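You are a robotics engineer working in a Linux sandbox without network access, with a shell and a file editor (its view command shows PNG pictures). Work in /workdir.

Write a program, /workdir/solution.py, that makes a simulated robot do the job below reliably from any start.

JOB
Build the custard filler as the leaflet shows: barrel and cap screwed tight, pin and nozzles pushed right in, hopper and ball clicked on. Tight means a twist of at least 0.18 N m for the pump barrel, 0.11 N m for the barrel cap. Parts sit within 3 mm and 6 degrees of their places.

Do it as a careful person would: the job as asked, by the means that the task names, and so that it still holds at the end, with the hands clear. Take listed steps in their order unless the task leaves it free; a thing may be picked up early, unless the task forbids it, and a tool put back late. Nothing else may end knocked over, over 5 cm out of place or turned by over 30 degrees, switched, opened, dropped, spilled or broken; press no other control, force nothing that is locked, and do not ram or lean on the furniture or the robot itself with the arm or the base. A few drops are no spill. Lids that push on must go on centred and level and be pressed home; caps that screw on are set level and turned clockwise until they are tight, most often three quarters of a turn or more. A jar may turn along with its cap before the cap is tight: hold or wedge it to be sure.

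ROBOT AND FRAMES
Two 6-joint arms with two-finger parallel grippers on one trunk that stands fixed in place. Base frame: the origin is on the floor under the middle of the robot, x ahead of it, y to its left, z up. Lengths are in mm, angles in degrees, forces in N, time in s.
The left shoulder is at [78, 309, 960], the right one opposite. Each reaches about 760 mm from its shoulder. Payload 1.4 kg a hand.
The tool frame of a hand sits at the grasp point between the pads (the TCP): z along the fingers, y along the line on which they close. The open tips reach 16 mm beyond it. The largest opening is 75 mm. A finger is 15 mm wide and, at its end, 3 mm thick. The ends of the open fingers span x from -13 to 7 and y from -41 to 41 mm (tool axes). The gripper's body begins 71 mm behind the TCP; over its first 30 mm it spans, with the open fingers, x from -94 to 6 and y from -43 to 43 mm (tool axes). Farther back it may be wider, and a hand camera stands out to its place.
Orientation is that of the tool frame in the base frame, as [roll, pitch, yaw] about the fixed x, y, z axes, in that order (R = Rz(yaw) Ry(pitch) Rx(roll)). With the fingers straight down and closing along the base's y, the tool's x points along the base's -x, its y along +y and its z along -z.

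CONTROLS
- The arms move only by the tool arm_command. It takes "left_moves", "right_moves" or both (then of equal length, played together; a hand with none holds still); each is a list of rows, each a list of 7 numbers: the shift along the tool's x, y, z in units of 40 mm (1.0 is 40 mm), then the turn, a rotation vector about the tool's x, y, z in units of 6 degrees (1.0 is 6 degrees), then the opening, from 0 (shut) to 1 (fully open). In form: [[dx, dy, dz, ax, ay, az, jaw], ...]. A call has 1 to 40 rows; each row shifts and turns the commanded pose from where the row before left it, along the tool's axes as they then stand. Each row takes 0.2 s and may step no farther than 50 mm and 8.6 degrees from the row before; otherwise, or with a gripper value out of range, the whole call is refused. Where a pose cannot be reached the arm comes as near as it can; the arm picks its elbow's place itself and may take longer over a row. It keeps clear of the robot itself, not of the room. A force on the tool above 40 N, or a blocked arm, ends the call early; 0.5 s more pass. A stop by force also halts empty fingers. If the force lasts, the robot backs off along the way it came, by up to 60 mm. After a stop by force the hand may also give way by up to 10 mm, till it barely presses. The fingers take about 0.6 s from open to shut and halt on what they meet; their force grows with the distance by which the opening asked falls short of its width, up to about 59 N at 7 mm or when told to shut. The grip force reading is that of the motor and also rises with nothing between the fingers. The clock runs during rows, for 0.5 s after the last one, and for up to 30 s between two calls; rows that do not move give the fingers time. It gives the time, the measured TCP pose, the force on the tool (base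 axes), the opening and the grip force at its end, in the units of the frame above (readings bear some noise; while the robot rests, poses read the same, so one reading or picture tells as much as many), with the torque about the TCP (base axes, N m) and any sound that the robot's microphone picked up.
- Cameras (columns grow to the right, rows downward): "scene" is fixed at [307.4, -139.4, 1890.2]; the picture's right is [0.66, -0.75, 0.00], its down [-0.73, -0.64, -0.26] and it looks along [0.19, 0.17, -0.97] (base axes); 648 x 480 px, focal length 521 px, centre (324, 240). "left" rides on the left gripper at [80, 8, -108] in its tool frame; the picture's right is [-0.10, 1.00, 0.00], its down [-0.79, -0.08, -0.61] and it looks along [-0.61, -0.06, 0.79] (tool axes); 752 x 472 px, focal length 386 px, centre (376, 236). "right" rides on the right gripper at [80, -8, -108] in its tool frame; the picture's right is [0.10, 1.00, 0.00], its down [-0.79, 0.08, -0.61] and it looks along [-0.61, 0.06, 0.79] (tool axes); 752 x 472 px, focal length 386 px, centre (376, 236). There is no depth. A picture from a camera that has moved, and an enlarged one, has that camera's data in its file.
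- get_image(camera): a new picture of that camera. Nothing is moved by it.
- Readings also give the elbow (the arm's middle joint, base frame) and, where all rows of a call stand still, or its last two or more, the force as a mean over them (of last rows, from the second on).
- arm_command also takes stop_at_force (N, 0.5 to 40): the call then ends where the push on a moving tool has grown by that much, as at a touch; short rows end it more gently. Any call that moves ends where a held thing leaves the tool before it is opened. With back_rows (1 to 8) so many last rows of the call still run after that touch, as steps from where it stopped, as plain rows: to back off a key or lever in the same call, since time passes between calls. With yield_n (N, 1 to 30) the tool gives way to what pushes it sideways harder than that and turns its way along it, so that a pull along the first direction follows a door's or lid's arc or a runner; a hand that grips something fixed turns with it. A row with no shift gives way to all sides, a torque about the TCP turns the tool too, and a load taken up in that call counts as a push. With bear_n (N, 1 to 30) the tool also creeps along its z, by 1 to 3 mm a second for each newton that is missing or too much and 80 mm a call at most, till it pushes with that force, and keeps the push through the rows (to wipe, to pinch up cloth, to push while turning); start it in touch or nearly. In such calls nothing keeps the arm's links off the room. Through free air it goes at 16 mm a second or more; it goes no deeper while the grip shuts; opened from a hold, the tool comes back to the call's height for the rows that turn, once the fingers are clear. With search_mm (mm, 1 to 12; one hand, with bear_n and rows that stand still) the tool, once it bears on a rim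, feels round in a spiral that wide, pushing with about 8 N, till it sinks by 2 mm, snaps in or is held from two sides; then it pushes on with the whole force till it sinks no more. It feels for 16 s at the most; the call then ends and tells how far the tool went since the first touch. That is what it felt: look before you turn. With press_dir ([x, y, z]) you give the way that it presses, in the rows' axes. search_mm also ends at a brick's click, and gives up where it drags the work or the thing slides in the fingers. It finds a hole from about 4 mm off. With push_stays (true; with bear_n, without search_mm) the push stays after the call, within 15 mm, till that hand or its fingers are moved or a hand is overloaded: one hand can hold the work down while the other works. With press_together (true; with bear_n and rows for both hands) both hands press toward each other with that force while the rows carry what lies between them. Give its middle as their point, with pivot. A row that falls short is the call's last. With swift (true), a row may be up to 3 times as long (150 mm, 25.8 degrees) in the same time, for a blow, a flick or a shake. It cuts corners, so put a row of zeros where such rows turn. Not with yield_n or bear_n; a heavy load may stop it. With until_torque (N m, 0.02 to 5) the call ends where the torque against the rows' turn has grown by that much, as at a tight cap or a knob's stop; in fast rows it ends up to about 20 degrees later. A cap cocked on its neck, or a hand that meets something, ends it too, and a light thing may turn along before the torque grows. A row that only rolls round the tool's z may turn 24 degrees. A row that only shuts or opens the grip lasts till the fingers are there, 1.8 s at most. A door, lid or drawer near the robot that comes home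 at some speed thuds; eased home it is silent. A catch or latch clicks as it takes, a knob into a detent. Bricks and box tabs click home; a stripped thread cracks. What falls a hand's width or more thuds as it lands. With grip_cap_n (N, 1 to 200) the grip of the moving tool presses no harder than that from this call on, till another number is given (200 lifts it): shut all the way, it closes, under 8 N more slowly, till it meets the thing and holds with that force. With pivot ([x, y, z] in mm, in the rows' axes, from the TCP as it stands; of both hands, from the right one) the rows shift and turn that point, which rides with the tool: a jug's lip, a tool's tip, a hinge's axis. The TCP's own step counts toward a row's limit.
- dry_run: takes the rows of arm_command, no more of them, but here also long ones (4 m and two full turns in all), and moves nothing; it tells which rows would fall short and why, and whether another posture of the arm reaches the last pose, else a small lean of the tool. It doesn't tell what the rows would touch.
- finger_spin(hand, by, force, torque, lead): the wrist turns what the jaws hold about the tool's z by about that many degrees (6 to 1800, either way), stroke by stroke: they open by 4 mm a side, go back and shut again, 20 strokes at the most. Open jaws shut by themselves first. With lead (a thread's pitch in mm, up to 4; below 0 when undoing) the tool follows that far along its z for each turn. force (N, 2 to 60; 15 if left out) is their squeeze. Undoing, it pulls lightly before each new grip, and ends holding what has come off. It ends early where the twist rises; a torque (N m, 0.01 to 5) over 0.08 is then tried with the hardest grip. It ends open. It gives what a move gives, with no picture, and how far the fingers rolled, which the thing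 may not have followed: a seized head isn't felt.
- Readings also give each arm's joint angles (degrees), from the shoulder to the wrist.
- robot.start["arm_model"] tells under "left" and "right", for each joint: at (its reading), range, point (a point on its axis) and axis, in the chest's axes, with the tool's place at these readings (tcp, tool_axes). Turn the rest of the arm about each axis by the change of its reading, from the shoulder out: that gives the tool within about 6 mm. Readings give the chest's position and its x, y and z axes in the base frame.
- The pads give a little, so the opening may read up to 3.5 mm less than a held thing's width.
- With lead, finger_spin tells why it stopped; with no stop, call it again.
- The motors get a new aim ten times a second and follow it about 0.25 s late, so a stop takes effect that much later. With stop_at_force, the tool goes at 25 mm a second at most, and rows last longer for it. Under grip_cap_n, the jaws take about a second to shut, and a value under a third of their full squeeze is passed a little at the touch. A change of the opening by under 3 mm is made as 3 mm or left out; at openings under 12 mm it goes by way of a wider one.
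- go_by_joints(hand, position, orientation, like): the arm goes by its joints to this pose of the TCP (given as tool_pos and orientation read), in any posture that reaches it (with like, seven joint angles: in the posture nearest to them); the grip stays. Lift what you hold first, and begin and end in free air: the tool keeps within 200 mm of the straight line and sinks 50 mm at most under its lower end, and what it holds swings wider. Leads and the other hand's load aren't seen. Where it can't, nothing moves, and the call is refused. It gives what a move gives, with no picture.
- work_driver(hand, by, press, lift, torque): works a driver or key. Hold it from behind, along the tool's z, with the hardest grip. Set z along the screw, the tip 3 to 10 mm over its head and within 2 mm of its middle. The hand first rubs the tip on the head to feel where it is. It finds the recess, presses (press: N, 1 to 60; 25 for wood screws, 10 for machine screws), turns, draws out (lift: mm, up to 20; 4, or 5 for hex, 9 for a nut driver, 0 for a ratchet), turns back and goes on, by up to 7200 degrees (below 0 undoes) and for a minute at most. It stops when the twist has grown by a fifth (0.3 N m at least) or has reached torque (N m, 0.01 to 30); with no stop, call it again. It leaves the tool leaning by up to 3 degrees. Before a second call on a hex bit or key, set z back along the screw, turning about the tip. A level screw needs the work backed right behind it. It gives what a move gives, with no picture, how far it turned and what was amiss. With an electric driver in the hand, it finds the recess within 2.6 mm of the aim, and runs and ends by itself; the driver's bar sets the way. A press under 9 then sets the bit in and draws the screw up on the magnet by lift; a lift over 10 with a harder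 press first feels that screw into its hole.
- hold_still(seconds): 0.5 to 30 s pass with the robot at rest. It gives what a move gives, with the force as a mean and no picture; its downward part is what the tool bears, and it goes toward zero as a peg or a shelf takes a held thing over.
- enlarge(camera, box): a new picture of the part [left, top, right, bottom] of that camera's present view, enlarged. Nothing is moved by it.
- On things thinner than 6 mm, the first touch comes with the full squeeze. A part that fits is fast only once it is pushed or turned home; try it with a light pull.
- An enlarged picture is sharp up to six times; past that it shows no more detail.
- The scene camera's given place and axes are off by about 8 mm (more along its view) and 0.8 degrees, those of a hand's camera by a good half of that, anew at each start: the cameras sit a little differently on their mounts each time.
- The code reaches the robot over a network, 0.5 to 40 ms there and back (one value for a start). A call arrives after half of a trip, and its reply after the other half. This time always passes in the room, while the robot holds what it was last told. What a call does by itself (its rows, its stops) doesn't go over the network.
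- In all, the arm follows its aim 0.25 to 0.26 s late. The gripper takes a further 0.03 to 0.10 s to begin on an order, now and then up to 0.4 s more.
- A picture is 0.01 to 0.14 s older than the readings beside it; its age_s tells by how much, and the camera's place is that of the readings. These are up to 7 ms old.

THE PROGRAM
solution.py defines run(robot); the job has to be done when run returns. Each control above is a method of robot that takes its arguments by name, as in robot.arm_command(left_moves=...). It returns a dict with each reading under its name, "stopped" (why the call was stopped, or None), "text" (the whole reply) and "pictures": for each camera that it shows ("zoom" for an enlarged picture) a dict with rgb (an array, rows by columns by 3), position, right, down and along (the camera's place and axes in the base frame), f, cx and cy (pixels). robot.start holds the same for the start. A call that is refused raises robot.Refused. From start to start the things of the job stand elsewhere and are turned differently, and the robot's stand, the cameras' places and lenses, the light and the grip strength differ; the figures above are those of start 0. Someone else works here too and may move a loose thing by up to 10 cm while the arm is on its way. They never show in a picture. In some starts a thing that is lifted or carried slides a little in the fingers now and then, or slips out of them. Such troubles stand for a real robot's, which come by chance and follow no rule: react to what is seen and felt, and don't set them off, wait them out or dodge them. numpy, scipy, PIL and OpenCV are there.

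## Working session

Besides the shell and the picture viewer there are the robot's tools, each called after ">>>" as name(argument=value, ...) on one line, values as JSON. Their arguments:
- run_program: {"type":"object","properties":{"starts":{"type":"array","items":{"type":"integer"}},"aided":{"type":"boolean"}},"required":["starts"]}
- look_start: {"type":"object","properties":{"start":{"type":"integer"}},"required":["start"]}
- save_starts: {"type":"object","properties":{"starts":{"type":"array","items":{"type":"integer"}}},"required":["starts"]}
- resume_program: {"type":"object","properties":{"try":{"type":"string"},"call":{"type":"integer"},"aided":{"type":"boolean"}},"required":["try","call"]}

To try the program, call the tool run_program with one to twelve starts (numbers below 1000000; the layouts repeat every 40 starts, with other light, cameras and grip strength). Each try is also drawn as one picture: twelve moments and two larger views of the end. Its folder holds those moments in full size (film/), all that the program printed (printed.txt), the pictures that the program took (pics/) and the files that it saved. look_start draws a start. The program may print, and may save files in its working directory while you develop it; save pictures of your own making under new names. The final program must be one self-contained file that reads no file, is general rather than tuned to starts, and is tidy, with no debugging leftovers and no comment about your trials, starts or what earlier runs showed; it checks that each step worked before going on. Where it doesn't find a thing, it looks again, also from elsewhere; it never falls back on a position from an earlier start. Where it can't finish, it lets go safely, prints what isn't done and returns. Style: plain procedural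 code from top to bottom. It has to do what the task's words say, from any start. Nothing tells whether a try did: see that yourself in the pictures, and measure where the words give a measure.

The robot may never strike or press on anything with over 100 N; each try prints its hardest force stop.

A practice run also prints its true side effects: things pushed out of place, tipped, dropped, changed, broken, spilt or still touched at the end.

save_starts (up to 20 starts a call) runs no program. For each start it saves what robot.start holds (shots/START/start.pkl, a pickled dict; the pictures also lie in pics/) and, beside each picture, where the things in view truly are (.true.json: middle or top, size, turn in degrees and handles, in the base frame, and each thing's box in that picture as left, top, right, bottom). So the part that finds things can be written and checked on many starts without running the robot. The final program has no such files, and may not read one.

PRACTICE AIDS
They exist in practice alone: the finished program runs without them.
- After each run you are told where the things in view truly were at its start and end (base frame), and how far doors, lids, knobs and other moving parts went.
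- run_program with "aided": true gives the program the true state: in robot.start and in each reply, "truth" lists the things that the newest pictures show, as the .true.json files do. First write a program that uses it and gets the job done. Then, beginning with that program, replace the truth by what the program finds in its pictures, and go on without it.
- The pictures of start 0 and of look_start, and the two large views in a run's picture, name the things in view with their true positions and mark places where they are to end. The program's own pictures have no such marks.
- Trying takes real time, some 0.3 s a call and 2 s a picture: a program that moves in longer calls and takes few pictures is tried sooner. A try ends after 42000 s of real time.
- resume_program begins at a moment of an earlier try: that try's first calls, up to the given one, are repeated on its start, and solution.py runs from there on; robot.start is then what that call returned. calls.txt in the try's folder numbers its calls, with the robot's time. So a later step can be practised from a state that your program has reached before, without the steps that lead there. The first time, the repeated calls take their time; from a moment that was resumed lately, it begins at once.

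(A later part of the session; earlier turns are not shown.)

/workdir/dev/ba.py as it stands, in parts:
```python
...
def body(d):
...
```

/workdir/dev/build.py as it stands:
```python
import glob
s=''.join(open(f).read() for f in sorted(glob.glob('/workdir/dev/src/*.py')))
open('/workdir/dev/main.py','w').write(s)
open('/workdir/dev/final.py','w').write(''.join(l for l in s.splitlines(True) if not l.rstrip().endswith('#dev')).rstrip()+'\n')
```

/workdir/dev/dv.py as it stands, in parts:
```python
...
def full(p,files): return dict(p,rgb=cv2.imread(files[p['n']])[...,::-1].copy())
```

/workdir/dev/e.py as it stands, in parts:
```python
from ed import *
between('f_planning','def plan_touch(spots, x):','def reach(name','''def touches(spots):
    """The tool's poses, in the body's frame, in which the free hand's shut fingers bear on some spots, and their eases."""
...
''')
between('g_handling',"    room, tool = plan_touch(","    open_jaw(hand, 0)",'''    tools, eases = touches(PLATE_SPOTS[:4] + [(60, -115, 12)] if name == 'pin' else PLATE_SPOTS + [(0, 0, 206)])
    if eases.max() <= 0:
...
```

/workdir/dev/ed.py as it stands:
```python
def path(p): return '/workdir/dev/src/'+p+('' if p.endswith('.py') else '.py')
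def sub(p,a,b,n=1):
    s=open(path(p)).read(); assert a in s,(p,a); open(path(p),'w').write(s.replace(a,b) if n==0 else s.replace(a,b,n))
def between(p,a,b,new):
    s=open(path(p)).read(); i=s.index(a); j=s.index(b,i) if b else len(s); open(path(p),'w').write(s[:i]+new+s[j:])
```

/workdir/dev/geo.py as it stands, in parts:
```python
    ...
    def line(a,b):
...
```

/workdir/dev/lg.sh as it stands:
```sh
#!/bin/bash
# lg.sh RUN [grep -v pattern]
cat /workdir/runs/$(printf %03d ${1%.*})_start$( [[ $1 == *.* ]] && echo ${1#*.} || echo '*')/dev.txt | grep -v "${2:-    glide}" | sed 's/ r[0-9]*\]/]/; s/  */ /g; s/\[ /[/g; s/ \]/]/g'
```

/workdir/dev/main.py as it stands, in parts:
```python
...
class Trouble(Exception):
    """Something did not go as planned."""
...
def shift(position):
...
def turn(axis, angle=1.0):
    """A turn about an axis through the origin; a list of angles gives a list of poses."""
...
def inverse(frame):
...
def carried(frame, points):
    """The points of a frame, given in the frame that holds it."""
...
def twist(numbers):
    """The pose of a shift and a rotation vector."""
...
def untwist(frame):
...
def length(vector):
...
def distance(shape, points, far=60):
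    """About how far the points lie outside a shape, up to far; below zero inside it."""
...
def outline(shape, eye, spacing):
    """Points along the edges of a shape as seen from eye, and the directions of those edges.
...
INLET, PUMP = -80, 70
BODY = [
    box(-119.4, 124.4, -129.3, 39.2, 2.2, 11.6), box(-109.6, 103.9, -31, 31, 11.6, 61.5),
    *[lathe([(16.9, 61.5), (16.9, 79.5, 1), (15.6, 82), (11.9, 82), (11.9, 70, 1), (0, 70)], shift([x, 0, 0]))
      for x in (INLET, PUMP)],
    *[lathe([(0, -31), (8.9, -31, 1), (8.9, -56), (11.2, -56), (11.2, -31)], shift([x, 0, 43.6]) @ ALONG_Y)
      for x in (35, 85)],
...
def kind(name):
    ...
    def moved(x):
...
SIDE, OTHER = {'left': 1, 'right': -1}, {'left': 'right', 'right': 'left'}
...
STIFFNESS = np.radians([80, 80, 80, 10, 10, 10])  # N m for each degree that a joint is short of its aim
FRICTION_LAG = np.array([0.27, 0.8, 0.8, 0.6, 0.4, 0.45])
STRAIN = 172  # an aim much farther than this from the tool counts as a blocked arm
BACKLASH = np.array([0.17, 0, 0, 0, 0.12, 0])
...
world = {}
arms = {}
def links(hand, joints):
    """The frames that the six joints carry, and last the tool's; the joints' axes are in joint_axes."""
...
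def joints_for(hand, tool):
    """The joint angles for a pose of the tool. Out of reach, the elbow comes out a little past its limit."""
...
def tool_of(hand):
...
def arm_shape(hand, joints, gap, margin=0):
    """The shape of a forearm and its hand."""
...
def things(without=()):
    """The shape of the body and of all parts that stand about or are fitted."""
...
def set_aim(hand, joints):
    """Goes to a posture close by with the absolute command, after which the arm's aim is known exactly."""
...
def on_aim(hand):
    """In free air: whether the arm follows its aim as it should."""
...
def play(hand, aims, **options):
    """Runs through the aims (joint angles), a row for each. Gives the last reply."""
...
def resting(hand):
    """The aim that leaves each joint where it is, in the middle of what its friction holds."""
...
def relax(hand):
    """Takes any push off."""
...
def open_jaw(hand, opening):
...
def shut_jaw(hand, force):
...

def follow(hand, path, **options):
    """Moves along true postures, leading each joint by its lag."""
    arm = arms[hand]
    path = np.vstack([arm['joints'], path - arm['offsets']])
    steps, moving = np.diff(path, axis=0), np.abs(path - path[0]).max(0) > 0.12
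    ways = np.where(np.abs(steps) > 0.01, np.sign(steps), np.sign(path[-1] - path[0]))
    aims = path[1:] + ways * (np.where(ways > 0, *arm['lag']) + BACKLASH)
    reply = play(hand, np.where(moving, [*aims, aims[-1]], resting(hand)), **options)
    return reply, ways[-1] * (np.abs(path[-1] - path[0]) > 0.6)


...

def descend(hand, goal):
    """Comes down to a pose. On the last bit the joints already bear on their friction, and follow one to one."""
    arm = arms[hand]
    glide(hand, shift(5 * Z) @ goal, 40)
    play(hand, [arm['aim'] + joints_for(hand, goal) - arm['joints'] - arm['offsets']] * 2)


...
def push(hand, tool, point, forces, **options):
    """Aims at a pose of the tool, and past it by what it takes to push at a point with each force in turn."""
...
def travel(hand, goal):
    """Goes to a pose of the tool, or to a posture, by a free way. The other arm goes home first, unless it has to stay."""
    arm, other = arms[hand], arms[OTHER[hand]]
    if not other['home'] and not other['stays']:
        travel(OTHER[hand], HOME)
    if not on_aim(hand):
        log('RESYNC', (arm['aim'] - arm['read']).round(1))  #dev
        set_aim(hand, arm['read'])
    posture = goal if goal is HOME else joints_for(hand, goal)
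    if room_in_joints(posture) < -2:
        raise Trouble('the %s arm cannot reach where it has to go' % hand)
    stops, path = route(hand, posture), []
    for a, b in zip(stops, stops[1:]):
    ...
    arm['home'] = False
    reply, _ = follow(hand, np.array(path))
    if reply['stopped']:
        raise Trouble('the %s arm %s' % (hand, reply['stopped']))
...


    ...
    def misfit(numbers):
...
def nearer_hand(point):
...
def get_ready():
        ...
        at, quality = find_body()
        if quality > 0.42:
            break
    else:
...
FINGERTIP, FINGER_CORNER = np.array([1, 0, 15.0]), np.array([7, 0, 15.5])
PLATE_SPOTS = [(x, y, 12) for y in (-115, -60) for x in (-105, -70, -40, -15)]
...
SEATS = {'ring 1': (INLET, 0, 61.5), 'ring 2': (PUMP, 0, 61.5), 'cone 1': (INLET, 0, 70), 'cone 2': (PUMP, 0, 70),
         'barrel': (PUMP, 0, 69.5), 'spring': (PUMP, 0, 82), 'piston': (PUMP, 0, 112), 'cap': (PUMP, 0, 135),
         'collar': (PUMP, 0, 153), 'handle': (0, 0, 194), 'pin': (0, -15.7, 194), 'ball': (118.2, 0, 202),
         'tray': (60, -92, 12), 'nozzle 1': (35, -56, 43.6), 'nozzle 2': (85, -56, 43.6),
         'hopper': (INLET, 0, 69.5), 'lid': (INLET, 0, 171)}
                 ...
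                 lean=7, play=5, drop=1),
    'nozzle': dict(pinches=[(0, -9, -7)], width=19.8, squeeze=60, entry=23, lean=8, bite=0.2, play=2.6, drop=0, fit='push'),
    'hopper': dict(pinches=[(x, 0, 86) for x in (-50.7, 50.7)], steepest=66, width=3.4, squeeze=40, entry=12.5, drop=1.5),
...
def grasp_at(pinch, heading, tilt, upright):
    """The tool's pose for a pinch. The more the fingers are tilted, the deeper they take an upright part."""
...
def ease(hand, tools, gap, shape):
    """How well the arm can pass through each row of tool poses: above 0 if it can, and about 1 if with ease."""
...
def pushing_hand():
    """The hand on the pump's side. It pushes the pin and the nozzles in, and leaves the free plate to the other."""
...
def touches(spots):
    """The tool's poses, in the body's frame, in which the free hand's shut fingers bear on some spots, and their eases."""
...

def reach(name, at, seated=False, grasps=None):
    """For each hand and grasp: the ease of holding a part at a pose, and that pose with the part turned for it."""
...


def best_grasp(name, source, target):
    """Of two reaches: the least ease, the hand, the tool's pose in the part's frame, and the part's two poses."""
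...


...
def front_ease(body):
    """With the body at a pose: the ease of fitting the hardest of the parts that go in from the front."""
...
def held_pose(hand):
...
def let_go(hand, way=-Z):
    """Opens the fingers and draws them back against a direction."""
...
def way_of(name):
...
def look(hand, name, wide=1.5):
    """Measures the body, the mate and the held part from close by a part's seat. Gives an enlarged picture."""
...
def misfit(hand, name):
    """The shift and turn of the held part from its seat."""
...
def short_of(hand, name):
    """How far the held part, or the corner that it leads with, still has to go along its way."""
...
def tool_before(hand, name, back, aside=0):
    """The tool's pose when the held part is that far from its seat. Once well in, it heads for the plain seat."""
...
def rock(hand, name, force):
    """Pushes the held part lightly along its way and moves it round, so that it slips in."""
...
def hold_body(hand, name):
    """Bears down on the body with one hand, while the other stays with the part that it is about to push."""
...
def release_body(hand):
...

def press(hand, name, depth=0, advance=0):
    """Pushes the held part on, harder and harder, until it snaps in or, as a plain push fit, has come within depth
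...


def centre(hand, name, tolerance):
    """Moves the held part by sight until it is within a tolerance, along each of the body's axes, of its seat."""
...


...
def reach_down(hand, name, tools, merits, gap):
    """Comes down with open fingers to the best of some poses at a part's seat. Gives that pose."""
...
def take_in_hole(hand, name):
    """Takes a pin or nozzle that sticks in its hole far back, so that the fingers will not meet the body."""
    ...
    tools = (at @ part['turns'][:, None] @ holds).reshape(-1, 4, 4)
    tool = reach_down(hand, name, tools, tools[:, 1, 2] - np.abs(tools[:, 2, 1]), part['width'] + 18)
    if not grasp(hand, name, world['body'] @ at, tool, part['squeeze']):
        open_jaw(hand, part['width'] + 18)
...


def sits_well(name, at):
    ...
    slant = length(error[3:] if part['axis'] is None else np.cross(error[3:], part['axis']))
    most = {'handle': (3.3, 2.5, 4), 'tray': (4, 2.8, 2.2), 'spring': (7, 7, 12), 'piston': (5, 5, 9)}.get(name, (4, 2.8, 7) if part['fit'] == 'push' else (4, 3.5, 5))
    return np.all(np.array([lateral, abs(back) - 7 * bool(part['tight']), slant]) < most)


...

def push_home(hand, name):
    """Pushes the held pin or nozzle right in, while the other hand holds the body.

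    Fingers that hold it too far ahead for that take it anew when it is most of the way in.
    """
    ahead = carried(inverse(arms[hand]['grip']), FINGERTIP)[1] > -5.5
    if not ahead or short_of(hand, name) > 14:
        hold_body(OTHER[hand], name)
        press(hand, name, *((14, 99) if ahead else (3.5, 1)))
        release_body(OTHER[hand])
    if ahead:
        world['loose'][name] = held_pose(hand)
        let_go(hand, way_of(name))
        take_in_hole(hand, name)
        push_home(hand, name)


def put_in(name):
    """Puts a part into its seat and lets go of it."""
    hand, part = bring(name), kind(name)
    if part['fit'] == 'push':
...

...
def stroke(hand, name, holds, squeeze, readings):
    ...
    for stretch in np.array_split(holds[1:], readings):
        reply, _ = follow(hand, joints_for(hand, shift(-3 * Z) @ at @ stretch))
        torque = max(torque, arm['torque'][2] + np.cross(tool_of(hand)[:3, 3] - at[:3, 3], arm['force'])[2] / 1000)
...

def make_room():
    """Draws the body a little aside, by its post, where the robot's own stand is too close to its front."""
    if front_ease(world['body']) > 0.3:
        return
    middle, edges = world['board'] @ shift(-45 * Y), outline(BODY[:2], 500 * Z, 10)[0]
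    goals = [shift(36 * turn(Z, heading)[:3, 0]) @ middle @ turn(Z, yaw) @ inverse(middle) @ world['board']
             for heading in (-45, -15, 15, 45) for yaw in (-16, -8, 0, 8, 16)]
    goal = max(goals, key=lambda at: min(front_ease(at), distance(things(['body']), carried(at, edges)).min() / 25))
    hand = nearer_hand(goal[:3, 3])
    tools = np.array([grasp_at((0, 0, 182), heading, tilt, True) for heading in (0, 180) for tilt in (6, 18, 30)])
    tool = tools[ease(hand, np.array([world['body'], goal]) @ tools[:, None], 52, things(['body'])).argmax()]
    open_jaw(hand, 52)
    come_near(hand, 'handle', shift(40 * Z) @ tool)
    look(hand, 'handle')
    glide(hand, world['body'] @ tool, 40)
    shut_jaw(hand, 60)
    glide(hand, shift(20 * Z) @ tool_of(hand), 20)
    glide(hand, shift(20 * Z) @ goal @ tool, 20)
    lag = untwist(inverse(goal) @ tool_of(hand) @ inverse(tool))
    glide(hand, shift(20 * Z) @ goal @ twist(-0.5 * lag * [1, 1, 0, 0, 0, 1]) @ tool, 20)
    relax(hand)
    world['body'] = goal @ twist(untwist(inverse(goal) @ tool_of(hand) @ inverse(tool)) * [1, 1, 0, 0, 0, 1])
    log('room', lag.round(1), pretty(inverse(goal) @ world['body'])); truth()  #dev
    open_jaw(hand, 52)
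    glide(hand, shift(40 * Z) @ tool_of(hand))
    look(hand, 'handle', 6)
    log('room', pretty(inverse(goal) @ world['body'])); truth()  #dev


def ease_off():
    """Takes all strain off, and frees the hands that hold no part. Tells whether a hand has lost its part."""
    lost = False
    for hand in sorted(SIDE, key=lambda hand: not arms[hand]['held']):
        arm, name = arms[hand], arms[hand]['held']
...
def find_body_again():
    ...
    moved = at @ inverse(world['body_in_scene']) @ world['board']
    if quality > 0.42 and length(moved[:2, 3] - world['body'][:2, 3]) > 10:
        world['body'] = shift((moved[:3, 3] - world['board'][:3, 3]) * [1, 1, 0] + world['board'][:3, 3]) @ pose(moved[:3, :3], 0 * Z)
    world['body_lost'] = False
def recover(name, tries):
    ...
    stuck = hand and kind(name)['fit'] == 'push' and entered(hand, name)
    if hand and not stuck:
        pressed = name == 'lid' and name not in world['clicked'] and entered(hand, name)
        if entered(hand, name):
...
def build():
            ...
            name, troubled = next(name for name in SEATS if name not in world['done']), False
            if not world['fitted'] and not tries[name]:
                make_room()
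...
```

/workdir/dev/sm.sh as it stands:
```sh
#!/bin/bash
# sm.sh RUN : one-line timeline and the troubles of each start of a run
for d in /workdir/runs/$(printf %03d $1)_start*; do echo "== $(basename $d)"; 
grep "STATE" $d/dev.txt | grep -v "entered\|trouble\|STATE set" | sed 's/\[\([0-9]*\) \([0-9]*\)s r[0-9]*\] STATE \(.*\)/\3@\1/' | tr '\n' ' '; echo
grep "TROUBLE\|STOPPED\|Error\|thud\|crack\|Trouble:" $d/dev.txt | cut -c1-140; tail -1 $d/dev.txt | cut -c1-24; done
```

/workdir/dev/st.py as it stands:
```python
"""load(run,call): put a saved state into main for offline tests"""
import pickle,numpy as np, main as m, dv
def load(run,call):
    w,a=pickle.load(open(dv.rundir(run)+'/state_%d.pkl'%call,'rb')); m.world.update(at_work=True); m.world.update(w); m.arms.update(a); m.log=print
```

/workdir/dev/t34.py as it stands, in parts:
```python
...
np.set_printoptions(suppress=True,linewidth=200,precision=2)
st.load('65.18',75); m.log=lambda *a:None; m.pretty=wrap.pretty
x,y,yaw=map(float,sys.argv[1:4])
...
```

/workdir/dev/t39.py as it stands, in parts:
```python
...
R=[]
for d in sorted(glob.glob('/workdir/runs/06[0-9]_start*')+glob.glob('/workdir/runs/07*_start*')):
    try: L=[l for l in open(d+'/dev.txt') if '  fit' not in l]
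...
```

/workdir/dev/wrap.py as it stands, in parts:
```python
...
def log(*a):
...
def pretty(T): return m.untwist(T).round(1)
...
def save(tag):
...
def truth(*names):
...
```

```bash
cd /workdir/dev; cat > e1.py <<'E'
from ed import *
# lag learning
sub('d_arm',"FRICTION_LAG = np.array([0.27, 0.8, 0.8, 0.6, 0.4, 0.45])","FRICTION_LAG = np.array([0.27, 0.85, 0.55, 0.5, 0.4, 0.45])")
between('d_arm','def follow(','def descend(','''def follow(hand, path, learn=False):
    """Moves along true postures, leading each joint by its lag. In free air it can learn the lags on the way.

    Most of a change in the lag comes from the arm's weight, which helps a joint one way as much as it hinders it the other.
    """
    arm = arms[hand]
    path = np.vstack([arm['joints'], path - arm['offsets']])
    steps, moving = np.diff(path, axis=0), np.abs(path - path[0]).max(0) > 0.12
    ways = np.where(np.abs(steps) > 0.01, np.sign(steps), np.sign(path[-1] - path[0]))
    aims = path[1:] + ways * (np.where(ways > 0, *arm['lag']) + BACKLASH)
    reply = play(hand, np.where(moving, [*aims, aims[-1]], resting(hand)))
    if learn and on_aim(hand):
        way = ways[-1] * moving * (np.maximum(np.abs(path[-1] - path[0]), ways[-1] * (arm['joints'] - path[0])) > 0.6)
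        change = np.clip((arm['aim'] - arm['read']) * way, -1.5, 2.5) - np.where(way > 0, *arm['lag'])
        arm['lag'] += (0.125 * np.abs(way) + 0.525 * np.array([way, -way])) * change
    return reply


def glide(hand, goal, speed=60, learn=False):
    """Moves the tool in a straight line."""
    start = tool_of(hand)
    step = untwist(inverse(start) @ goal)
    count = int(max(length(step[:3]), 4 * length(step[3:])) / (0.2 * speed)) + 1
    follow(hand, joints_for(hand, np.array([start @ twist(step * k / count) for k in range(1, count + 1)])), learn)
    arm = arms[hand]; log('    glide', (joints_for(hand, goal) - joints_for(hand, start)).round(1), 'err', (joints_for(hand, goal) - arm['joints'] - arm['offsets']).round(2), 'aim-read', (arm['aim'] - arm['read']).round(2), 'L' * learn)  #dev


def settle(hand, goal, way=-Z):
    """Comes to rest at a pose after a short run-up in every joint, ready to go on along way."""
    arm = arms[hand]
    if not on_aim(hand):
        log('RESYNC', (arms[hand]['aim'] - arms[hand]['read']).round(1))  #dev
        set_aim(hand, arm['read'])
    joints = joints_for(hand, goal)
    run_up = joints - joints_for(hand, shift(-12 * way) @ goal)
    run_up = np.where(run_up < -0.02, -1, 1) * np.maximum(np.abs(run_up), [0.45, 0.8, 0.8, 0.8, 0.8, 0.8])
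    for _ in range(3):
        follow(hand, np.linspace(arm['joints'] + arm['offsets'], joints - run_up, 3)[1:], learn=True)
        log('    runup', ((joints - arm['joints'] - arm['offsets']) / run_up).round(1), arm['lag'][:, 1:4].round(1).tolist())  #dev
        if ((joints - arm['joints'] - arm['offsets']) / run_up)[1:4].min() > 0.4:
            break
    glide(hand, goal, 35, learn=True)


''')
sub('d_arm',"    reply, _ = follow(hand, np.array(path))\n","    reply = follow(hand, np.array(path))\n")
sub('g_handling',"        reply, _ = follow(hand, joints_for(hand, shift(-3 * Z) @ at @ stretch))","        reply = follow(hand, joints_for(hand, shift(-3 * Z) @ at @ stretch))")
# helper's room
between('f_planning','def reach(name','def best_grasp','''def helper_aside():
    """The shape of the free hand's arm when it holds the plate's corner, with a margin, and the ease of that hold."""
    helper, (holds, eases) = OTHER[pushing_hand()], touches(PLATE_SPOTS[:1])
    best = np.argmax(2 * eases.clip(None, 0.7) + holds[:, 0, 2])
    return arm_shape(helper, joints_for(helper, world['body'] @ holds[best]), 0, 20), eases[best]


def reach(name, at, seated=False, grasps=None):
    """For each hand and grasp: the ease of holding a part at a pose, and that pose with the part turned for it."""
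    part = kind(name)
    steps = np.outer([part['drop'], part['entry'] + 10], -at[:3, :3] @ part['way']) if seated else np.outer([0, 45], Z)
    poses, shape = at @ part['turns'], things([name])
    tools = shift(steps) @ (poses @ (part['grasps'] if grasps is None else grasps)[:, None])[:, :, None]
    most = np.full(2, np.inf)
    if seated and part['fit'] == 'push':  # one hand pushes, and leaves the other room to hold the body
        helper, room = helper_aside()
        shape, most = shape + helper, np.array([1.5 * room if hand == pushing_hand() else -1 for hand in SIDE])
    eases = np.array([ease(hand, tools, min(75, part['width'] + (8 if seated else 18)), shape) for hand in SIDE])
    eases = np.minimum(eases, most[:, None, None])
    eases[:, seated * part['steep'] > 0] = -1
    level = 1 - np.abs(tools[:, :, 0, 2, 1]) * (0.4 if seated else 0.8)
    eases = np.where(eases > 0, eases * level, -1)
    return eases.max(-1), poses[eases.argmax(-1)]


''')
sub('f_planning',"'nozzle': dict(pinches=[(0, -9, -7)]","'nozzle': dict(pinches=[(0, -10.5, -7)]")
sub('g_handling',"""    tool = reach_down(hand, name, tools, tools[:, 1, 2] - np.abs(tools[:, 2, 1]), part['width'] + 18)
""","""    roomy = ease(hand, world['body'] @ tools[:, None], part['width'], helper_aside()[0]) > 0
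    tool = reach_down(hand, name, tools, 2 * roomy + tools[:, 1, 2] - np.abs(tools[:, 2, 1]), part['width'] + 18)
""")
between('g_handling','def press(','def centre(','''def lead_of(hand):
    """How far the fingertips are ahead of the shoulder of the pin or nozzle that they hold."""
    return carried(inverse(arms[hand]['grip']), FINGERTIP)[1]


def press(hand, name):
    """Pushes the held part on until it snaps in, stops at its seat, or is held too far ahead to go farther.

    The force only rises while the part hardly moves. Gives how far from its seat the part was last seen.
    """
    arm, plain, snaps, seat = arms[hand], kind(name)['fit'] == 'push', world['snaps'], carried(world['body'], SEATS[name])
    force, left, harder = 12 if name == 'ball' else 4, short_of(hand, name), False
    for _ in range(16):
        if plain:
            rock(hand, name, force)
        else:
            push(hand, tool_before(hand, name, short_of(hand, name)), held_pose(hand)[:3, 3],
                 np.outer(force - np.array([3, 2, 1, 0, 0, 0]), way_of(name)))
        if world['snaps'] > snaps:
            world['clicked'].add(name)
            break
        look(hand, name)
        left, last = short_of(hand, name), left
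        aim, tool = links(hand, [arm['aim'], arm['read']])[-1][:, :3, 3]
        log('PUSH', round(force), misfit(hand, name).round(1), arms[hand]['force'], length(aim - tool).round()); truth(name)  #dev
        if left < -8 or length(carried(world['body'], SEATS[name]) - seat) > 20 or not arm['aim_known']:
            raise Trouble('the body gives way as the %s is pushed' % name)
        stopped = last - left < 1 and (left < 1 or left < 5.5 and harder and force > 15)
        if plain and (stopped or left < 14 and lead_of(hand) > -6.5):
            break
        harder = not plain or last - left < 4 and left > 1
        force = min(force + 4 * harder, force * STRAIN / length(aim - tool), 36)
    else:
        raise Trouble('the %s does not go home' % name)
    relax(hand)
    return left


''')
between('g_handling','def push_home(','def put_in(','''def push_home(hand, name):
    """Pushes the held pin or nozzle right in, while the other hand holds the body.

    Fingers that may have met the body before that take it anew, farther back.
    """
    for tries in range(3):
        if tries:
            world['loose'][name] = held_pose(hand)
            let_go(hand, way_of(name))
            take_in_hole(hand, name)
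        left = short_of(hand, name)
        if left > 14 or lead_of(hand) < -6.5:
            hold_body(OTHER[hand], name)
            left = press(hand, name)
            release_body(OTHER[hand])
            if left < 1.2 or lead_of(hand) < -10:
                return


''')
sub('g_handling',"(4, 2.8, 7) if part['fit'] == 'push'","(4, 3.6, 7) if part['fit'] == 'push'")
between('h_job','def make_room(','def ease_off(','''def make_room():
    """Slides the body a little aside, by its inlet, where the robot's own stand is too close to its front."""
    if front_ease(world['body']) > 0.3:
        return
    middle, edges = world['board'] @ shift(-45 * Y), outline(BODY[:2], 500 * Z, 10)[0]
    goals = [shift(36 * turn(Z, heading)[:3, 0]) @ middle @ turn(Z, yaw) @ inverse(middle) @ world['board']
             for heading in (-45, -15, 15, 45) for yaw in (-16, -8, 0, 8, 16)]
    goal = max(goals, key=lambda at: min(front_ease(at), distance(things(['body']), carried(at, edges)).min() / 25))
    hand, inlet, force = nearer_hand(goal[:3, 3]), (INLET, 0, 66), 6
    tools = np.array([grasp_at(inlet, heading, tilt, True) for heading in range(0, 360, 10) for tilt in (6, 18, 30)])
    reach_down(hand, 'ring 1', tools, 3 * ease(hand, goal @ tools[:, None], 52, things(['body'])) - tools[:, 2, 2], 52)
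    shut_jaw(hand, 60)
    try:
        for _ in range(16):
            before, here = tool_of(hand), carried(world['body'], inlet)
            way, spin = (carried(goal, inlet) - here) * [1, 1, 0], untwist(goal @ inverse(world['body']))[5]
            log('room', force, way.round(1), round(spin, 1), arms[hand]['force']); truth('none')  #dev
            if length(way) < 6:
                break
            push(hand, shift(here) @ turn(Z, np.clip(spin, -5, 5)) @ shift(-here) @ before, here,
                 np.outer(force - np.array([2, 1, 0, 0]), way / length(way)))
            world['body'] = shift((tool_of(hand) - before)[:3, 3] * [1, 1, 0]) @ world['body']
            look(hand, 'ring 1', 4)
            force += 2 * (length(carried(world['body'], inlet) - here) < 3)
    finally:
        relax(hand)
        open_jaw(hand, 52)
    glide(hand, shift(40 * Z) @ tool_of(hand))
    look(hand, 'ring 1', 4)
    log('room', pretty(inverse(goal) @ world['body']), front_ease(world['body'])); truth('none'); save('room')  #dev


''')
sub('h_job',"""    if quality > 0.42 and length(moved[:2, 3] - world['body'][:2, 3]) > 10:
""","""    if quality > 0.42:
""")
sub('h_job',"""    if hand and not stuck:
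""","""    if stuck and tries % 2 == 0:
        world['loose'][name] = held_pose(hand)
        let_go(hand, way_of(name))
    elif hand and not stuck:
""")
sub('h_job',"if not world['fitted'] and not tries[name]:","if not world['fitted'] and name in world['loose'] and tries[name] < 2:")
E
python3 e1.py && python3 build.py && grep -n "glide(.*=\|follow(.*=" src/*.py | grep -v "def \|learn=True\|#dev" ; grep -n "= glide\|return glide\|= follow" src/*.py; sed -i 's/m.log=lambda \*a:None; m.pretty/m.log=lambda *a:print(*a) if "nozzle" in str(a) else None; m.pretty/' t34.py; python3 t34.py 425 -362 -137 | tail -14
```

```text
src/d_arm.py:368:    reply = follow(hand, np.array(path))
src/g_handling.py:591:        reply = follow(hand, joints_for(hand, shift(-3 * Z) @ at @ stretch))
cap right tilt 38 
   strokes right 18
pin right tilt 37 
   push joints [  1.  12.  95.  57. 106.  45.] [ 0.    0.37 -0.93] touch 0.53 [-105. -115.   12.] [ 0.12  0.7  -0.71] [50. 64. 61. 10. 85. -5.]
  grasp nozzle 1 right tilt 2 0.85 False
nozzle 1 right tilt 25 [ 164. -551.  762.]
  grasp nozzle 1 right tilt 46 2.3 True
nozzle 1 right tilt 46 
   push joints [ 11.   9. 150. -11. 126.  50.] [-0.06  0.72 -0.69] touch 0.76 [-105. -115.   12.] [ 0.24  0.66 -0.71] [ 49.  66.  58.  13.  77. -13.]
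  grasp nozzle 2 right tilt 2 0.25 False
nozzle 2 right tilt 55 [ 295. -428.  762.]
  grasp nozzle 2 right tilt 46 2.15 True
nozzle 2 right tilt 46 
   push joints [ 10.   8. 149.  -0. 132.  44.] [ 0.12  0.72 -0.68] touch 0.84 [-105. -115.   12.] [ 0.12  0.7  -0.71] [50. 64. 61. 10. 85. -5.]
```

```bash
cd /workdir/dev; python3 go.py; free -m | head -2
```

```text
               total        used        free      shared  buff/cache   available
Mem:            3984         397        3453          13         389        3587
```

>>> run_program(starts=[44,57,55,53], aided=true)

```text
start 44: the program ran to its end; ended at 2365 s after 1566 calls; force stops 0; side effects: none; picture: runs/069_start44/film.png
truly, at the start (base frame, mm): filler body middle [392.0, -331.0, 855.0], turned -137.0 degrees; valve cone middle [513.0, -99.0, 764.0], turned -137.0 degrees; seal ring middle [629.0, 11.0, 763.0], turned -137.0 degrees; valve cone middle [470.0, -141.0, 764.0], turned -137.0 degrees; seal ring middle [568.0, -48.0, 763.0], turned -137.0 degrees; return spring middle [287.0, -500.0, 767.0], turned -137.0 degrees; piston middle [553.0, -185.0, 788.0], turned -137.0 degrees; dose collar middle [236.0, -548.0, 759.0], turned -137.0 degrees; pump handle middle [214.0, -686.0, 776.0], turned -137.0 degrees; pivot pin middle [108.0, -536.0, 772.0], turned -137.0 degrees; drip catcher middle [324.0, -582.0, 761.0], turned -137.0 degrees; filling nozzle middle [211.0, -434.0, 772.0], turned -137.0 degrees; filling nozzle middle [160.0, -483.0, 772.0], turned -137.0 degrees; hopper top middle [644.0, -251.0, 767.0], turned -137.0 degrees; pump barrel middle [684.0, -61.0, 789.0], turned -137.0 degrees; barrel cap middle [619.0, -123.0, 761.0], turned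 -137.0 degrees
truly, at the end (base frame, mm): filler body middle [415.0, -332.0, 855.0], turned -141.0 degrees; valve cone middle [508.0, -316.0, 834.0], turned 137.0 degrees; seal ring middle [391.0, -410.0, 818.0], turned -129.0 degrees; valve cone middle [390.0, -409.0, 834.0], turned 111.0 degrees; seal ring middle [507.0, -316.0, 818.0], turned 168.0 degrees; return spring middle [390.0, -408.0, 849.0], turned -91.0 degrees; piston middle [390.0, -410.0, 900.0], turned 176.0 degrees; dose collar middle [390.0, -409.0, 912.0], turned -27.0 degrees; pump handle middle [401.0, -402.0, 953.0], turned -141.0 degrees; pivot pin middle [443.0, -363.0, 945.0], turned -141.0 degrees; drip catcher middle [341.0, -330.0, 773.0], turned -141.0 degrees; filling nozzle middle [213.0, -436.0, 772.0], turned -137.0 degrees; filling nozzle middle [372.0, -330.0, 796.0], turned -141.0 degrees; hopper top middle [646.0, -253.0, 767.0], turned -137.0 degrees; pump barrel middle [391.0, -409.0, 859.0], turned -137.0 degrees; barrel cap middle [391.0, -409.0, 896.0], turned -152.0 degrees
Stopped: the nozzle 2 cannot be taken up.
Not done: nozzle 2, hopper, lid.

start 57: the program ran to its end; ended at 1569 s after 1229 calls; force stops 0; side effects: none; picture: runs/069_start57/film.png
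truly, at the start (base frame, mm): filler body middle [376.0, -328.0, 855.0], turned -135.0 degrees; valve cone middle [490.0, -92.0, 764.0], turned -135.0 degrees; seal ring middle [603.0, 21.0, 763.0], turned -135.0 degrees; valve cone middle [448.0, -135.0, 764.0], turned -135.0 degrees; seal ring middle [543.0, -39.0, 763.0], turned -135.0 degrees; return spring middle [275.0, -499.0, 767.0], turned -135.0 degrees; piston middle [532.0, -177.0, 788.0], turned -135.0 degrees; dose collar middle [226.0, -549.0, 759.0], turned -135.0 degrees; pump handle middle [208.0, -687.0, 776.0], turned -135.0 degrees; pivot pin middle [97.0, -541.0, 772.0], turned -135.0 degrees; drip catcher middle [315.0, -581.0, 761.0], turned -135.0 degrees; filling nozzle middle [197.0, -436.0, 772.0], turned -135.0 degrees; filling nozzle middle [148.0, -486.0, 772.0], turned -135.0 degrees; hopper top middle [625.0, -240.0, 767.0], turned -135.0 degrees; pump barrel middle [659.0, -49.0, 789.0], turned -135.0 degrees; barrel cap middle [596.0, -113.0, 761.0], turned -135.0 degrees
truly, at the end (base frame, mm): filler body middle [401.0, -323.0, 855.0], turned -139.0 degrees; seal ring middle [379.0, -402.0, 818.0], turned -127.0 degrees; valve cone middle [493.0, -303.0, 834.0], turned 125.0 degrees; seal ring middle [493.0, -303.0, 818.0], turned -179.0 degrees; return spring middle [378.0, -403.0, 849.0], turned -90.0 degrees; piston middle [378.0, -401.0, 900.0], turned 179.0 degrees; dose collar middle [379.0, -401.0, 912.0], turned -1.0 degrees; pump handle middle [388.0, -395.0, 953.0], turned -139.0 degrees; pivot pin middle [430.0, -353.0, 945.0], turned -138.0 degrees; drip catcher middle [326.0, -326.0, 773.0], turned -139.0 degrees; filling nozzle middle [200.0, -437.0,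 772.0], turned -135.0 degrees; filling nozzle middle [357.0, -322.0, 796.0], turned -139.0 degrees; hopper top middle [627.0, -241.0, 767.0], turned -135.0 degrees; pump barrel middle [379.0, -402.0, 859.0], turned -136.0 degrees; barrel cap middle [379.0, -402.0, 896.0], turned -153.0 degrees; ball grip middle [343.0, -434.0, 968.0], turned -115.0 degrees
 * part['steep'] > 0] = -1
    ~~~~~^^^^^^^^^^^^^^^^^^^^^^^^^^^^^^^
IndexError: boolean index did not match indexed array along axis 1; size of axis is 54 but size of corresponding boolean axis is 15

start 55: the program ran to its end; ended at 1713 s after 1360 calls; force stops 0; side effects: none; picture: runs/069_start55/film.png
truly, at the start (base frame, mm): filler body middle [496.0, 28.0, 855.0], turned -91.0 degrees; valve cone middle [414.0, 277.0, 764.0], turned -91.0 degrees; seal ring middle [415.0, 437.0, 763.0], turned -91.0 degrees; valve cone middle [413.0, 217.0, 764.0], turned -91.0 degrees; seal ring middle [415.0, 352.0, 763.0], turned -91.0 degrees; return spring middle [544.0, -165.0, 767.0], turned -91.0 degrees; piston middle [503.0, 246.0, 788.0], turned -91.0 degrees; dose collar middle [543.0, -235.0, 759.0], turned -91.0 degrees; pump handle middle [627.0, -346.0, 776.0], turned -91.0 degrees; pivot pin middle [445.0, -319.0, 772.0], turned -91.0 degrees; drip catcher middle [629.0, -196.0, 761.0], turned -91.0 degrees; filling nozzle middle [444.0, -174.0, 772.0], turned -91.0 degrees; filling nozzle middle [443.0, -244.0, 772.0], turned -91.0 degrees; hopper top middle [614.0, 265.0, 767.0], turned -91.0 degrees; pump barrel middle [505.0, 426.0, 789.0], turned -91.0 degrees; barrel cap middle [504.0, 336.0, 761.0], turned -91.0 degrees
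truly, at the end (base frame, mm): filler body middle [500.0, 28.0, 855.0], turned -90.0 degrees; seal ring middle [544.0, -39.0, 818.0], turned 174.0 degrees; valve cone middle [544.0, -39.0, 834.0], turned -132.0 degrees; seal ring middle [546.0, 111.0, 818.0], turned -123.0 degrees; return spring middle [544.0, -38.0, 849.0], turned -77.0 degrees; piston middle [545.0, -39.0, 900.0], turned -112.0 degrees; dose collar middle [544.0, -38.0, 912.0], turned -121.0 degrees; pump handle middle [545.0, -28.0, 953.0], turned -90.0 degrees; pivot pin middle [541.0, 30.0, 945.0], turned -89.0 degrees; drip catcher middle [453.0, -29.0, 773.0], turned -90.0 degrees; filling nozzle middle [470.0, -4.0, 796.0], turned -90.0 degrees; filling nozzle middle [470.0, -54.0, 796.0], turned -90.0 degrees; hopper top middle [545.0, 110.0, 938.0], turned -108.0 degrees; pump barrel middle [544.0, -39.0, 859.0], turned -95.0 degrees; barrel cap middle [544.0, -39.0, 896.0], turned -106.0 degrees; ball grip middle [545.0, -87.0, 968.0], turned -67.0 degrees
The custard filler is built.

start 53: the program ran to its end; ended at 1708 s after 1346 calls; force stops 0; side effects: none; picture: runs/069_start53/film.png
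truly, at the start (base frame, mm): filler body middle [504.0, 45.0, 855.0], turned -89.0 degrees; valve cone middle [417.0, 292.0, 764.0], turned -89.0 degrees; seal ring middle [415.0, 452.0, 763.0], turned -89.0 degrees; valve cone middle [417.0, 232.0, 764.0], turned -89.0 degrees; seal ring middle [416.0, 367.0, 763.0], turned -89.0 degrees; return spring middle [556.0, -147.0, 767.0], turned -89.0 degrees; piston middle [507.0, 262.0, 788.0], turned -89.0 degrees; dose collar middle [557.0, -217.0, 759.0], turned -89.0 degrees; pump handle middle [643.0, -327.0, 776.0], turned -89.0 degrees; pivot pin middle [461.0, -303.0, 772.0], turned -89.0 degrees; drip catcher middle [642.0, -176.0, 761.0], turned -89.0 degrees; filling nozzle middle [456.0, -158.0, 772.0], turned -89.0 degrees; filling nozzle middle [457.0, -228.0, 772.0], turned -89.0 degrees; hopper top middle [617.0, 284.0, 767.0], turned -89.0 degrees; pump barrel middle [505.0, 442.0, 789.0], turned -89.0 degrees; barrel cap middle [506.0, 352.0, 761.0], turned -89.0 degrees
truly, at the end (base frame, mm): filler body middle [508.0, 45.0, 855.0], turned -89.0 degrees; valve cone middle [553.0, -21.0, 834.0], turned -34.0 degrees; seal ring middle [553.0, -22.0, 818.0], turned -91.0 degrees; return spring middle [553.0, -23.0, 849.0], turned -70.0 degrees; piston middle [554.0, -22.0, 900.0], turned -99.0 degrees; dose collar middle [554.0, -22.0, 912.0], turned -125.0 degrees; pump handle middle [553.0, -11.0, 953.0], turned -89.0 degrees; pivot pin middle [549.0, 47.0, 945.0], turned -89.0 degrees; drip catcher middle [463.0, -13.0, 773.0], turned -88.0 degrees; filling nozzle middle [480.0, -38.0, 796.0], turned -89.0 degrees; filling nozzle middle [479.0, 12.0, 796.0], turned -89.0 degrees; hopper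 top middle [551.0, 128.0, 938.0], turned -102.0 degrees; pump barrel middle [554.0, -22.0, 859.0], turned -105.0 degrees; barrel cap middle [554.0, -22.0, 896.0], turned -105.0 degrees; ball grip middle [554.0, -71.0, 968.0], turned -65.0 degrees; custard hopper middle [552.0, 128.0, 876.0], turned -116.0 degrees
The custard filler is built.
```

```bash
cd /workdir/dev; ./sm.sh 69; ./lg.sh 69.44 | grep -A1 "room" | grep -v "^--\|fit" | cut -c1-120; python3 t39.py | head -8 >/dev/null; sed -i "s#glob.glob('/workdir/runs/06\[0-9\]_start\*')+##; s#runs/07\*_start\*')#runs/07*_start*')+glob.glob('/workdir/runs/069_start*')#" t39.py; python3 t39.py | cut -c1-200
```

```text
== 069_start44
ready@82 room@168 ring 1@209 ring 2@252 cone 1@289 cone 2@329 barrel@482 spring@528 piston@569 cap@724 collar@768 handle@811 pin@966 ball@1017 tray@1066 nozzle 1@1168 
[127 196s r275] STOPPED stopped in row 4 (right hand): the arm was blocked; the commanded pose is now the measured one
[131 200s r286] STOPPED stopped in row 8 (right hand): the arm was blocked; the commanded pose is now the measured one
[135 204s r296] STOPPED stopped in row 8 (right hand): the arm was blocked; the commanded pose is now the measured one
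[139 207s r306] STOPPED stopped in row 8 (right hand): the arm was blocked; the commanded pose is now the measured one
[143 211s r316] STOPPED stopped in row 9 (right hand): the arm was blocked; the commanded pose is now the measured one
[147 215s r327] STOPPED stopped in row 8 (right hand): the arm was blocked; the commanded pose is now the measured one
[151 218s r337] STOPPED stopped in row 8 (right hand): the arm was blocked; the commanded pose is now the measured one
[155 222s r348] STOPPED stopped in row 9 (right hand): the arm was blocked; the commanded pose is now the measured one
[159 226s r358] STOPPED stopped in row 9 (right hand): the arm was blocked; the commanded pose is now the measured one
[906 1159s r1862] TROUBLE the pin cannot be taken in its hole 
[1232 1659s r2928] TROUBLE the nozzle 2 cannot be taken up 
[1298 1799s r3078] TROUBLE the nozzle 2 cannot be taken up 
[1364 1940s r3225] TROUBLE the nozzle 2 cannot be taken up 
[1430 2078s r3377] TROUBLE the nozzle 2 cannot be taken up 
[1496 2218s r3538] TROUBLE the nozzle 2 cannot be taken up 
[1562 2356s r3690] TROUBLE the nozzle 2 cannot be taken up 
[1565 2361s r3693]     g
== 069_start53
ready@76 ring 1@120 ring 2@217 cone 1@255 cone 2@297 barrel@491 spring@528 piston@574 cap@773 collar@826 handle@875 pin@992 ball@1039 tray@1085 nozzle 1@1150 nozzle 2@1227 hopper@1271 lid@1342 
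[154 229s r266] STOPPED stopped in row 4 (left hand): the held thing left the tool; the commanded pose is now the measured one
[1284 1645s r3011] STOPPED stopped in row 4 (left hand): the held thing left the tool; the commanded pose is now the measured one
[1345 1704s r3107]     g
== 069_start55
ready@75 ring 1@139 ring 2@181 cone 1@219 cone 2@258 barrel@463 spring@504 piston@550 cap@749 collar@790 handle@838 pin@945 ball@989 tray@1050 nozzle 1@1165 nozzle 2@1238 hopper@1303 lid@1356 
[1359 1709s r3106]     g
== 069_start57
ready@76 room@158 ring 1@197 ring 2@235 cone 1@277 cone 2@319 barrel@491 spring@528 piston@566 cap@780 collar@819 handle@862 pin@991 ball@1035 tray@1124 nozzle 1@1225 
[125 190s r276] STOPPED stopped in row 4 (right hand): the arm was blocked; the commanded pose is now the measured one
[129 194s r285] STOPPED stopped in row 9 (right hand): the arm was blocked; the commanded pose is now the measured one
[133 198s r295] STOPPED stopped in row 9 (right hand): the arm was blocked; the commanded pose is now the measured one
[137 201s r305] STOPPED stopped in row 8 (right hand): the arm was blocked; the commanded pose is now the measured one
[141 205s r316] STOPPED stopped in row 9 (right hand): the arm was blocked; the commanded pose is now the measured one
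[145 208s r326] STOPPED stopped in row 9 (right hand): the arm was blocked; the commanded pose is now the measured one
[149 212s r336] STOPPED stopped in row 8 (right hand): the arm was blocked; the commanded pose is now the measured one
IndexError: boolean index did not match indexed array along axis 1; size of axis is 54 but size of corresponding boolean axis is 15

[98 174s] room 6 [30.4 -3.2 0.] -16.0 [-2.18 0.16 0.04]
[98 174s] TRUTH body [392.0, -331.0, 855.0] -137.0 0 []
[102 176s] room 8 [28.5 -2.3 -0.] -15.7 [-1.109e+01 -1.350e+00 -1.000e-02]
[102 176s] TRUTH body [392.0, -331.0, 855.0] -137.0 0 []
[106 179s] room 10 [27.8 -2.2 -0.] -15.6 [-13.14 -0.78 -0.1]
[106 179s] TRUTH body [392.0, -331.0, 855.0] -137.0 0 []
[110 182s] room 12 [27.3 -2. -0.] -15.6 [-14.43 -0.39 -0.1]
[110 182s] TRUTH body [392.0, -331.0, 855.0] -137.0 0 []
[114 185s] room 14 [26.5 -1.9 -0.] -15.7 [-15.53 -0.85 0.08]
[114 185s] TRUTH body [392.0, -331.0, 855.0] -137.0 0 []
[118 188s] room 16 [25.8 -2. -0.] -15.7 [-19.53 -0.92 -0.47]
[118 188s] TRUTH body [392.0, -331.0, 855.0] -137.0 0 []
[122 191s] room 18 [25.1 -2. -0.] -15.8 [-21.8 -0.81 -0.73]
[122 191s] TRUTH body [392.0, -331.0, 855.0] -137.0 0 []
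[126 194s] room 20 [24.4 -2.2 -0.] -15.9 [-21.23 -0.35 -0.13]
[126 194s] TRUTH body [393.0, -331.0, 855.0] -137.0 0 []
[130 197s] room 20 [29.4 -2.2 -0.] -15.8 [1.22 0.38 0.2]
[130 197s] TRUTH body [393.0, -331.0, 855.0] -137.0 0 []
[134 201s] room 22 [26.7 -2. -0.] -15.1 [1.87 0.44 0.13]
[134 201s] TRUTH body [395.0, -331.0, 855.0] -137.0 0 []
[138 205s] room 22 [22.7 -0.6 -0.] -14.2 [1.54 0.05 -0.04]
[138 205s] TRUTH body [398.0, -331.0, 855.0] -139.0 0 []
[142 208s] room 24 [22.1 -0.2 -0.] -13.9 [2.76 0.1 0.27]
[142 208s] TRUTH body [399.0, -331.0, 855.0] -139.0 0 []
[146 212s] room 26 [20.6 0.3 -0.] -13.5 [2.24 -0.19 -0.08]
[146 212s] TRUTH body [400.0, -331.0, 855.0] -139.0 0 []
[150 216s] room 26 [17. 0.7 -0.] -12.7 [2.85 -0.76 -0.37]
[150 216s] TRUTH body [404.0, -331.0, 855.0] -140.0 0 []
[154 219s] room 28 [15.6 0.9 -0.] -12.5 [2.56 -0.98 -1.17]
[154 219s] TRUTH body [405.0, -330.0, 855.0] -140.0 0 []
[158 223s] room 28 [10.2 0.5 -0.] -12.0 [2.19 -1.06 -1.48]
[158 223s] TRUTH body [410.0, -329.0, 855.0] -141.0 0 []
[168 232s] room [4.3 13.1 0.3 -0.3 0.5 11.5] 0.21803358909598336
[168 232s] TRUTH body [412.0, -329.0, 855.0] -141.0 0 []
[168 232s] STATE room
[168 232s] grasp ring 1 right tilt 30 3.27 True
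69 [(2, 16), (3, 7), (4, 5), (5, 2), (7, 2)]
0 reversals 4 rms err rev 0.14 else 0.10
1 reversals 0 rms err rev nan else 0.15
2 reversals 5 rms err rev 0.48 else 0.27
3 reversals 0 rms err rev nan else 0.33
4 reversals 18 rms err rev 0.17 else 0.14
5 reversals 11 rms err rev 0.19 else 0.14
069_start44 [1027 tray [-4.6  0.3  1. ] settle [ 0.3  1.8  0.8 -2.7  0.7  0.9] move [ 0.3  4.7 -1.1 -2.7  1.3  1.1] err [-0.03  0.22  0.14 -0.52  0.22  0.11]
069_start53 [170 ring [ 2.9 -2.8  0.3] settle [ 0.6  2.   1.1 -3.1  0.9  0.8] move [ 0.   3.   0.8 -3.7 -0.1  0.4] err [ 0.01 -0.04 -0.37  0.07 -0.09 -0.03]
069_start57 [1045 tray [-7.7  0.9 -0.5] settle [ 0.4  2.3  0.9 -2.7  0.6  0.8] move [ 0.2  4.  -0.4 -3.2  0.5  0.4] err [ 0.24  0.04  0.71 -0.39  0.39  0.34]
069_start57 [1065 tray [-7.7  0.4 -0.2] settle [ 0.4  2.   1.1 -3.   0.9  1. ] move [ 0.4  4.  -0.3 -3.4  0.5  0.8] err [ 0.09 -0.1   0.68 -0.19  0.04  0.02]
069_start57 [1134 nozzle [3.9 1.3 1.7] settle [ 0.5  1.6  1.3 -3.3  0.3  0.7] move [-0.3  2.7  1.  -4.  -0.5 -0.4] err [-0.09  0.23 -0.29  0.22  0.04  0.22]/workdir/dev/t39.py:17: RuntimeWarning: Mean of empty slice.
  for j in range(6): print(j,'reversals',rev[:,j].sum(),'rms err rev %.2f else %.2f'%(np.sqrt((E[rev[:,j],j]**2).mean()),np.sqrt((E[~rev[:,j],j]**2).mean())))
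numpy/_core/_methods.py:144: RuntimeWarning: invalid value encountered in scalar divide
  ret = ret.dtype.type(ret / rcount)
```

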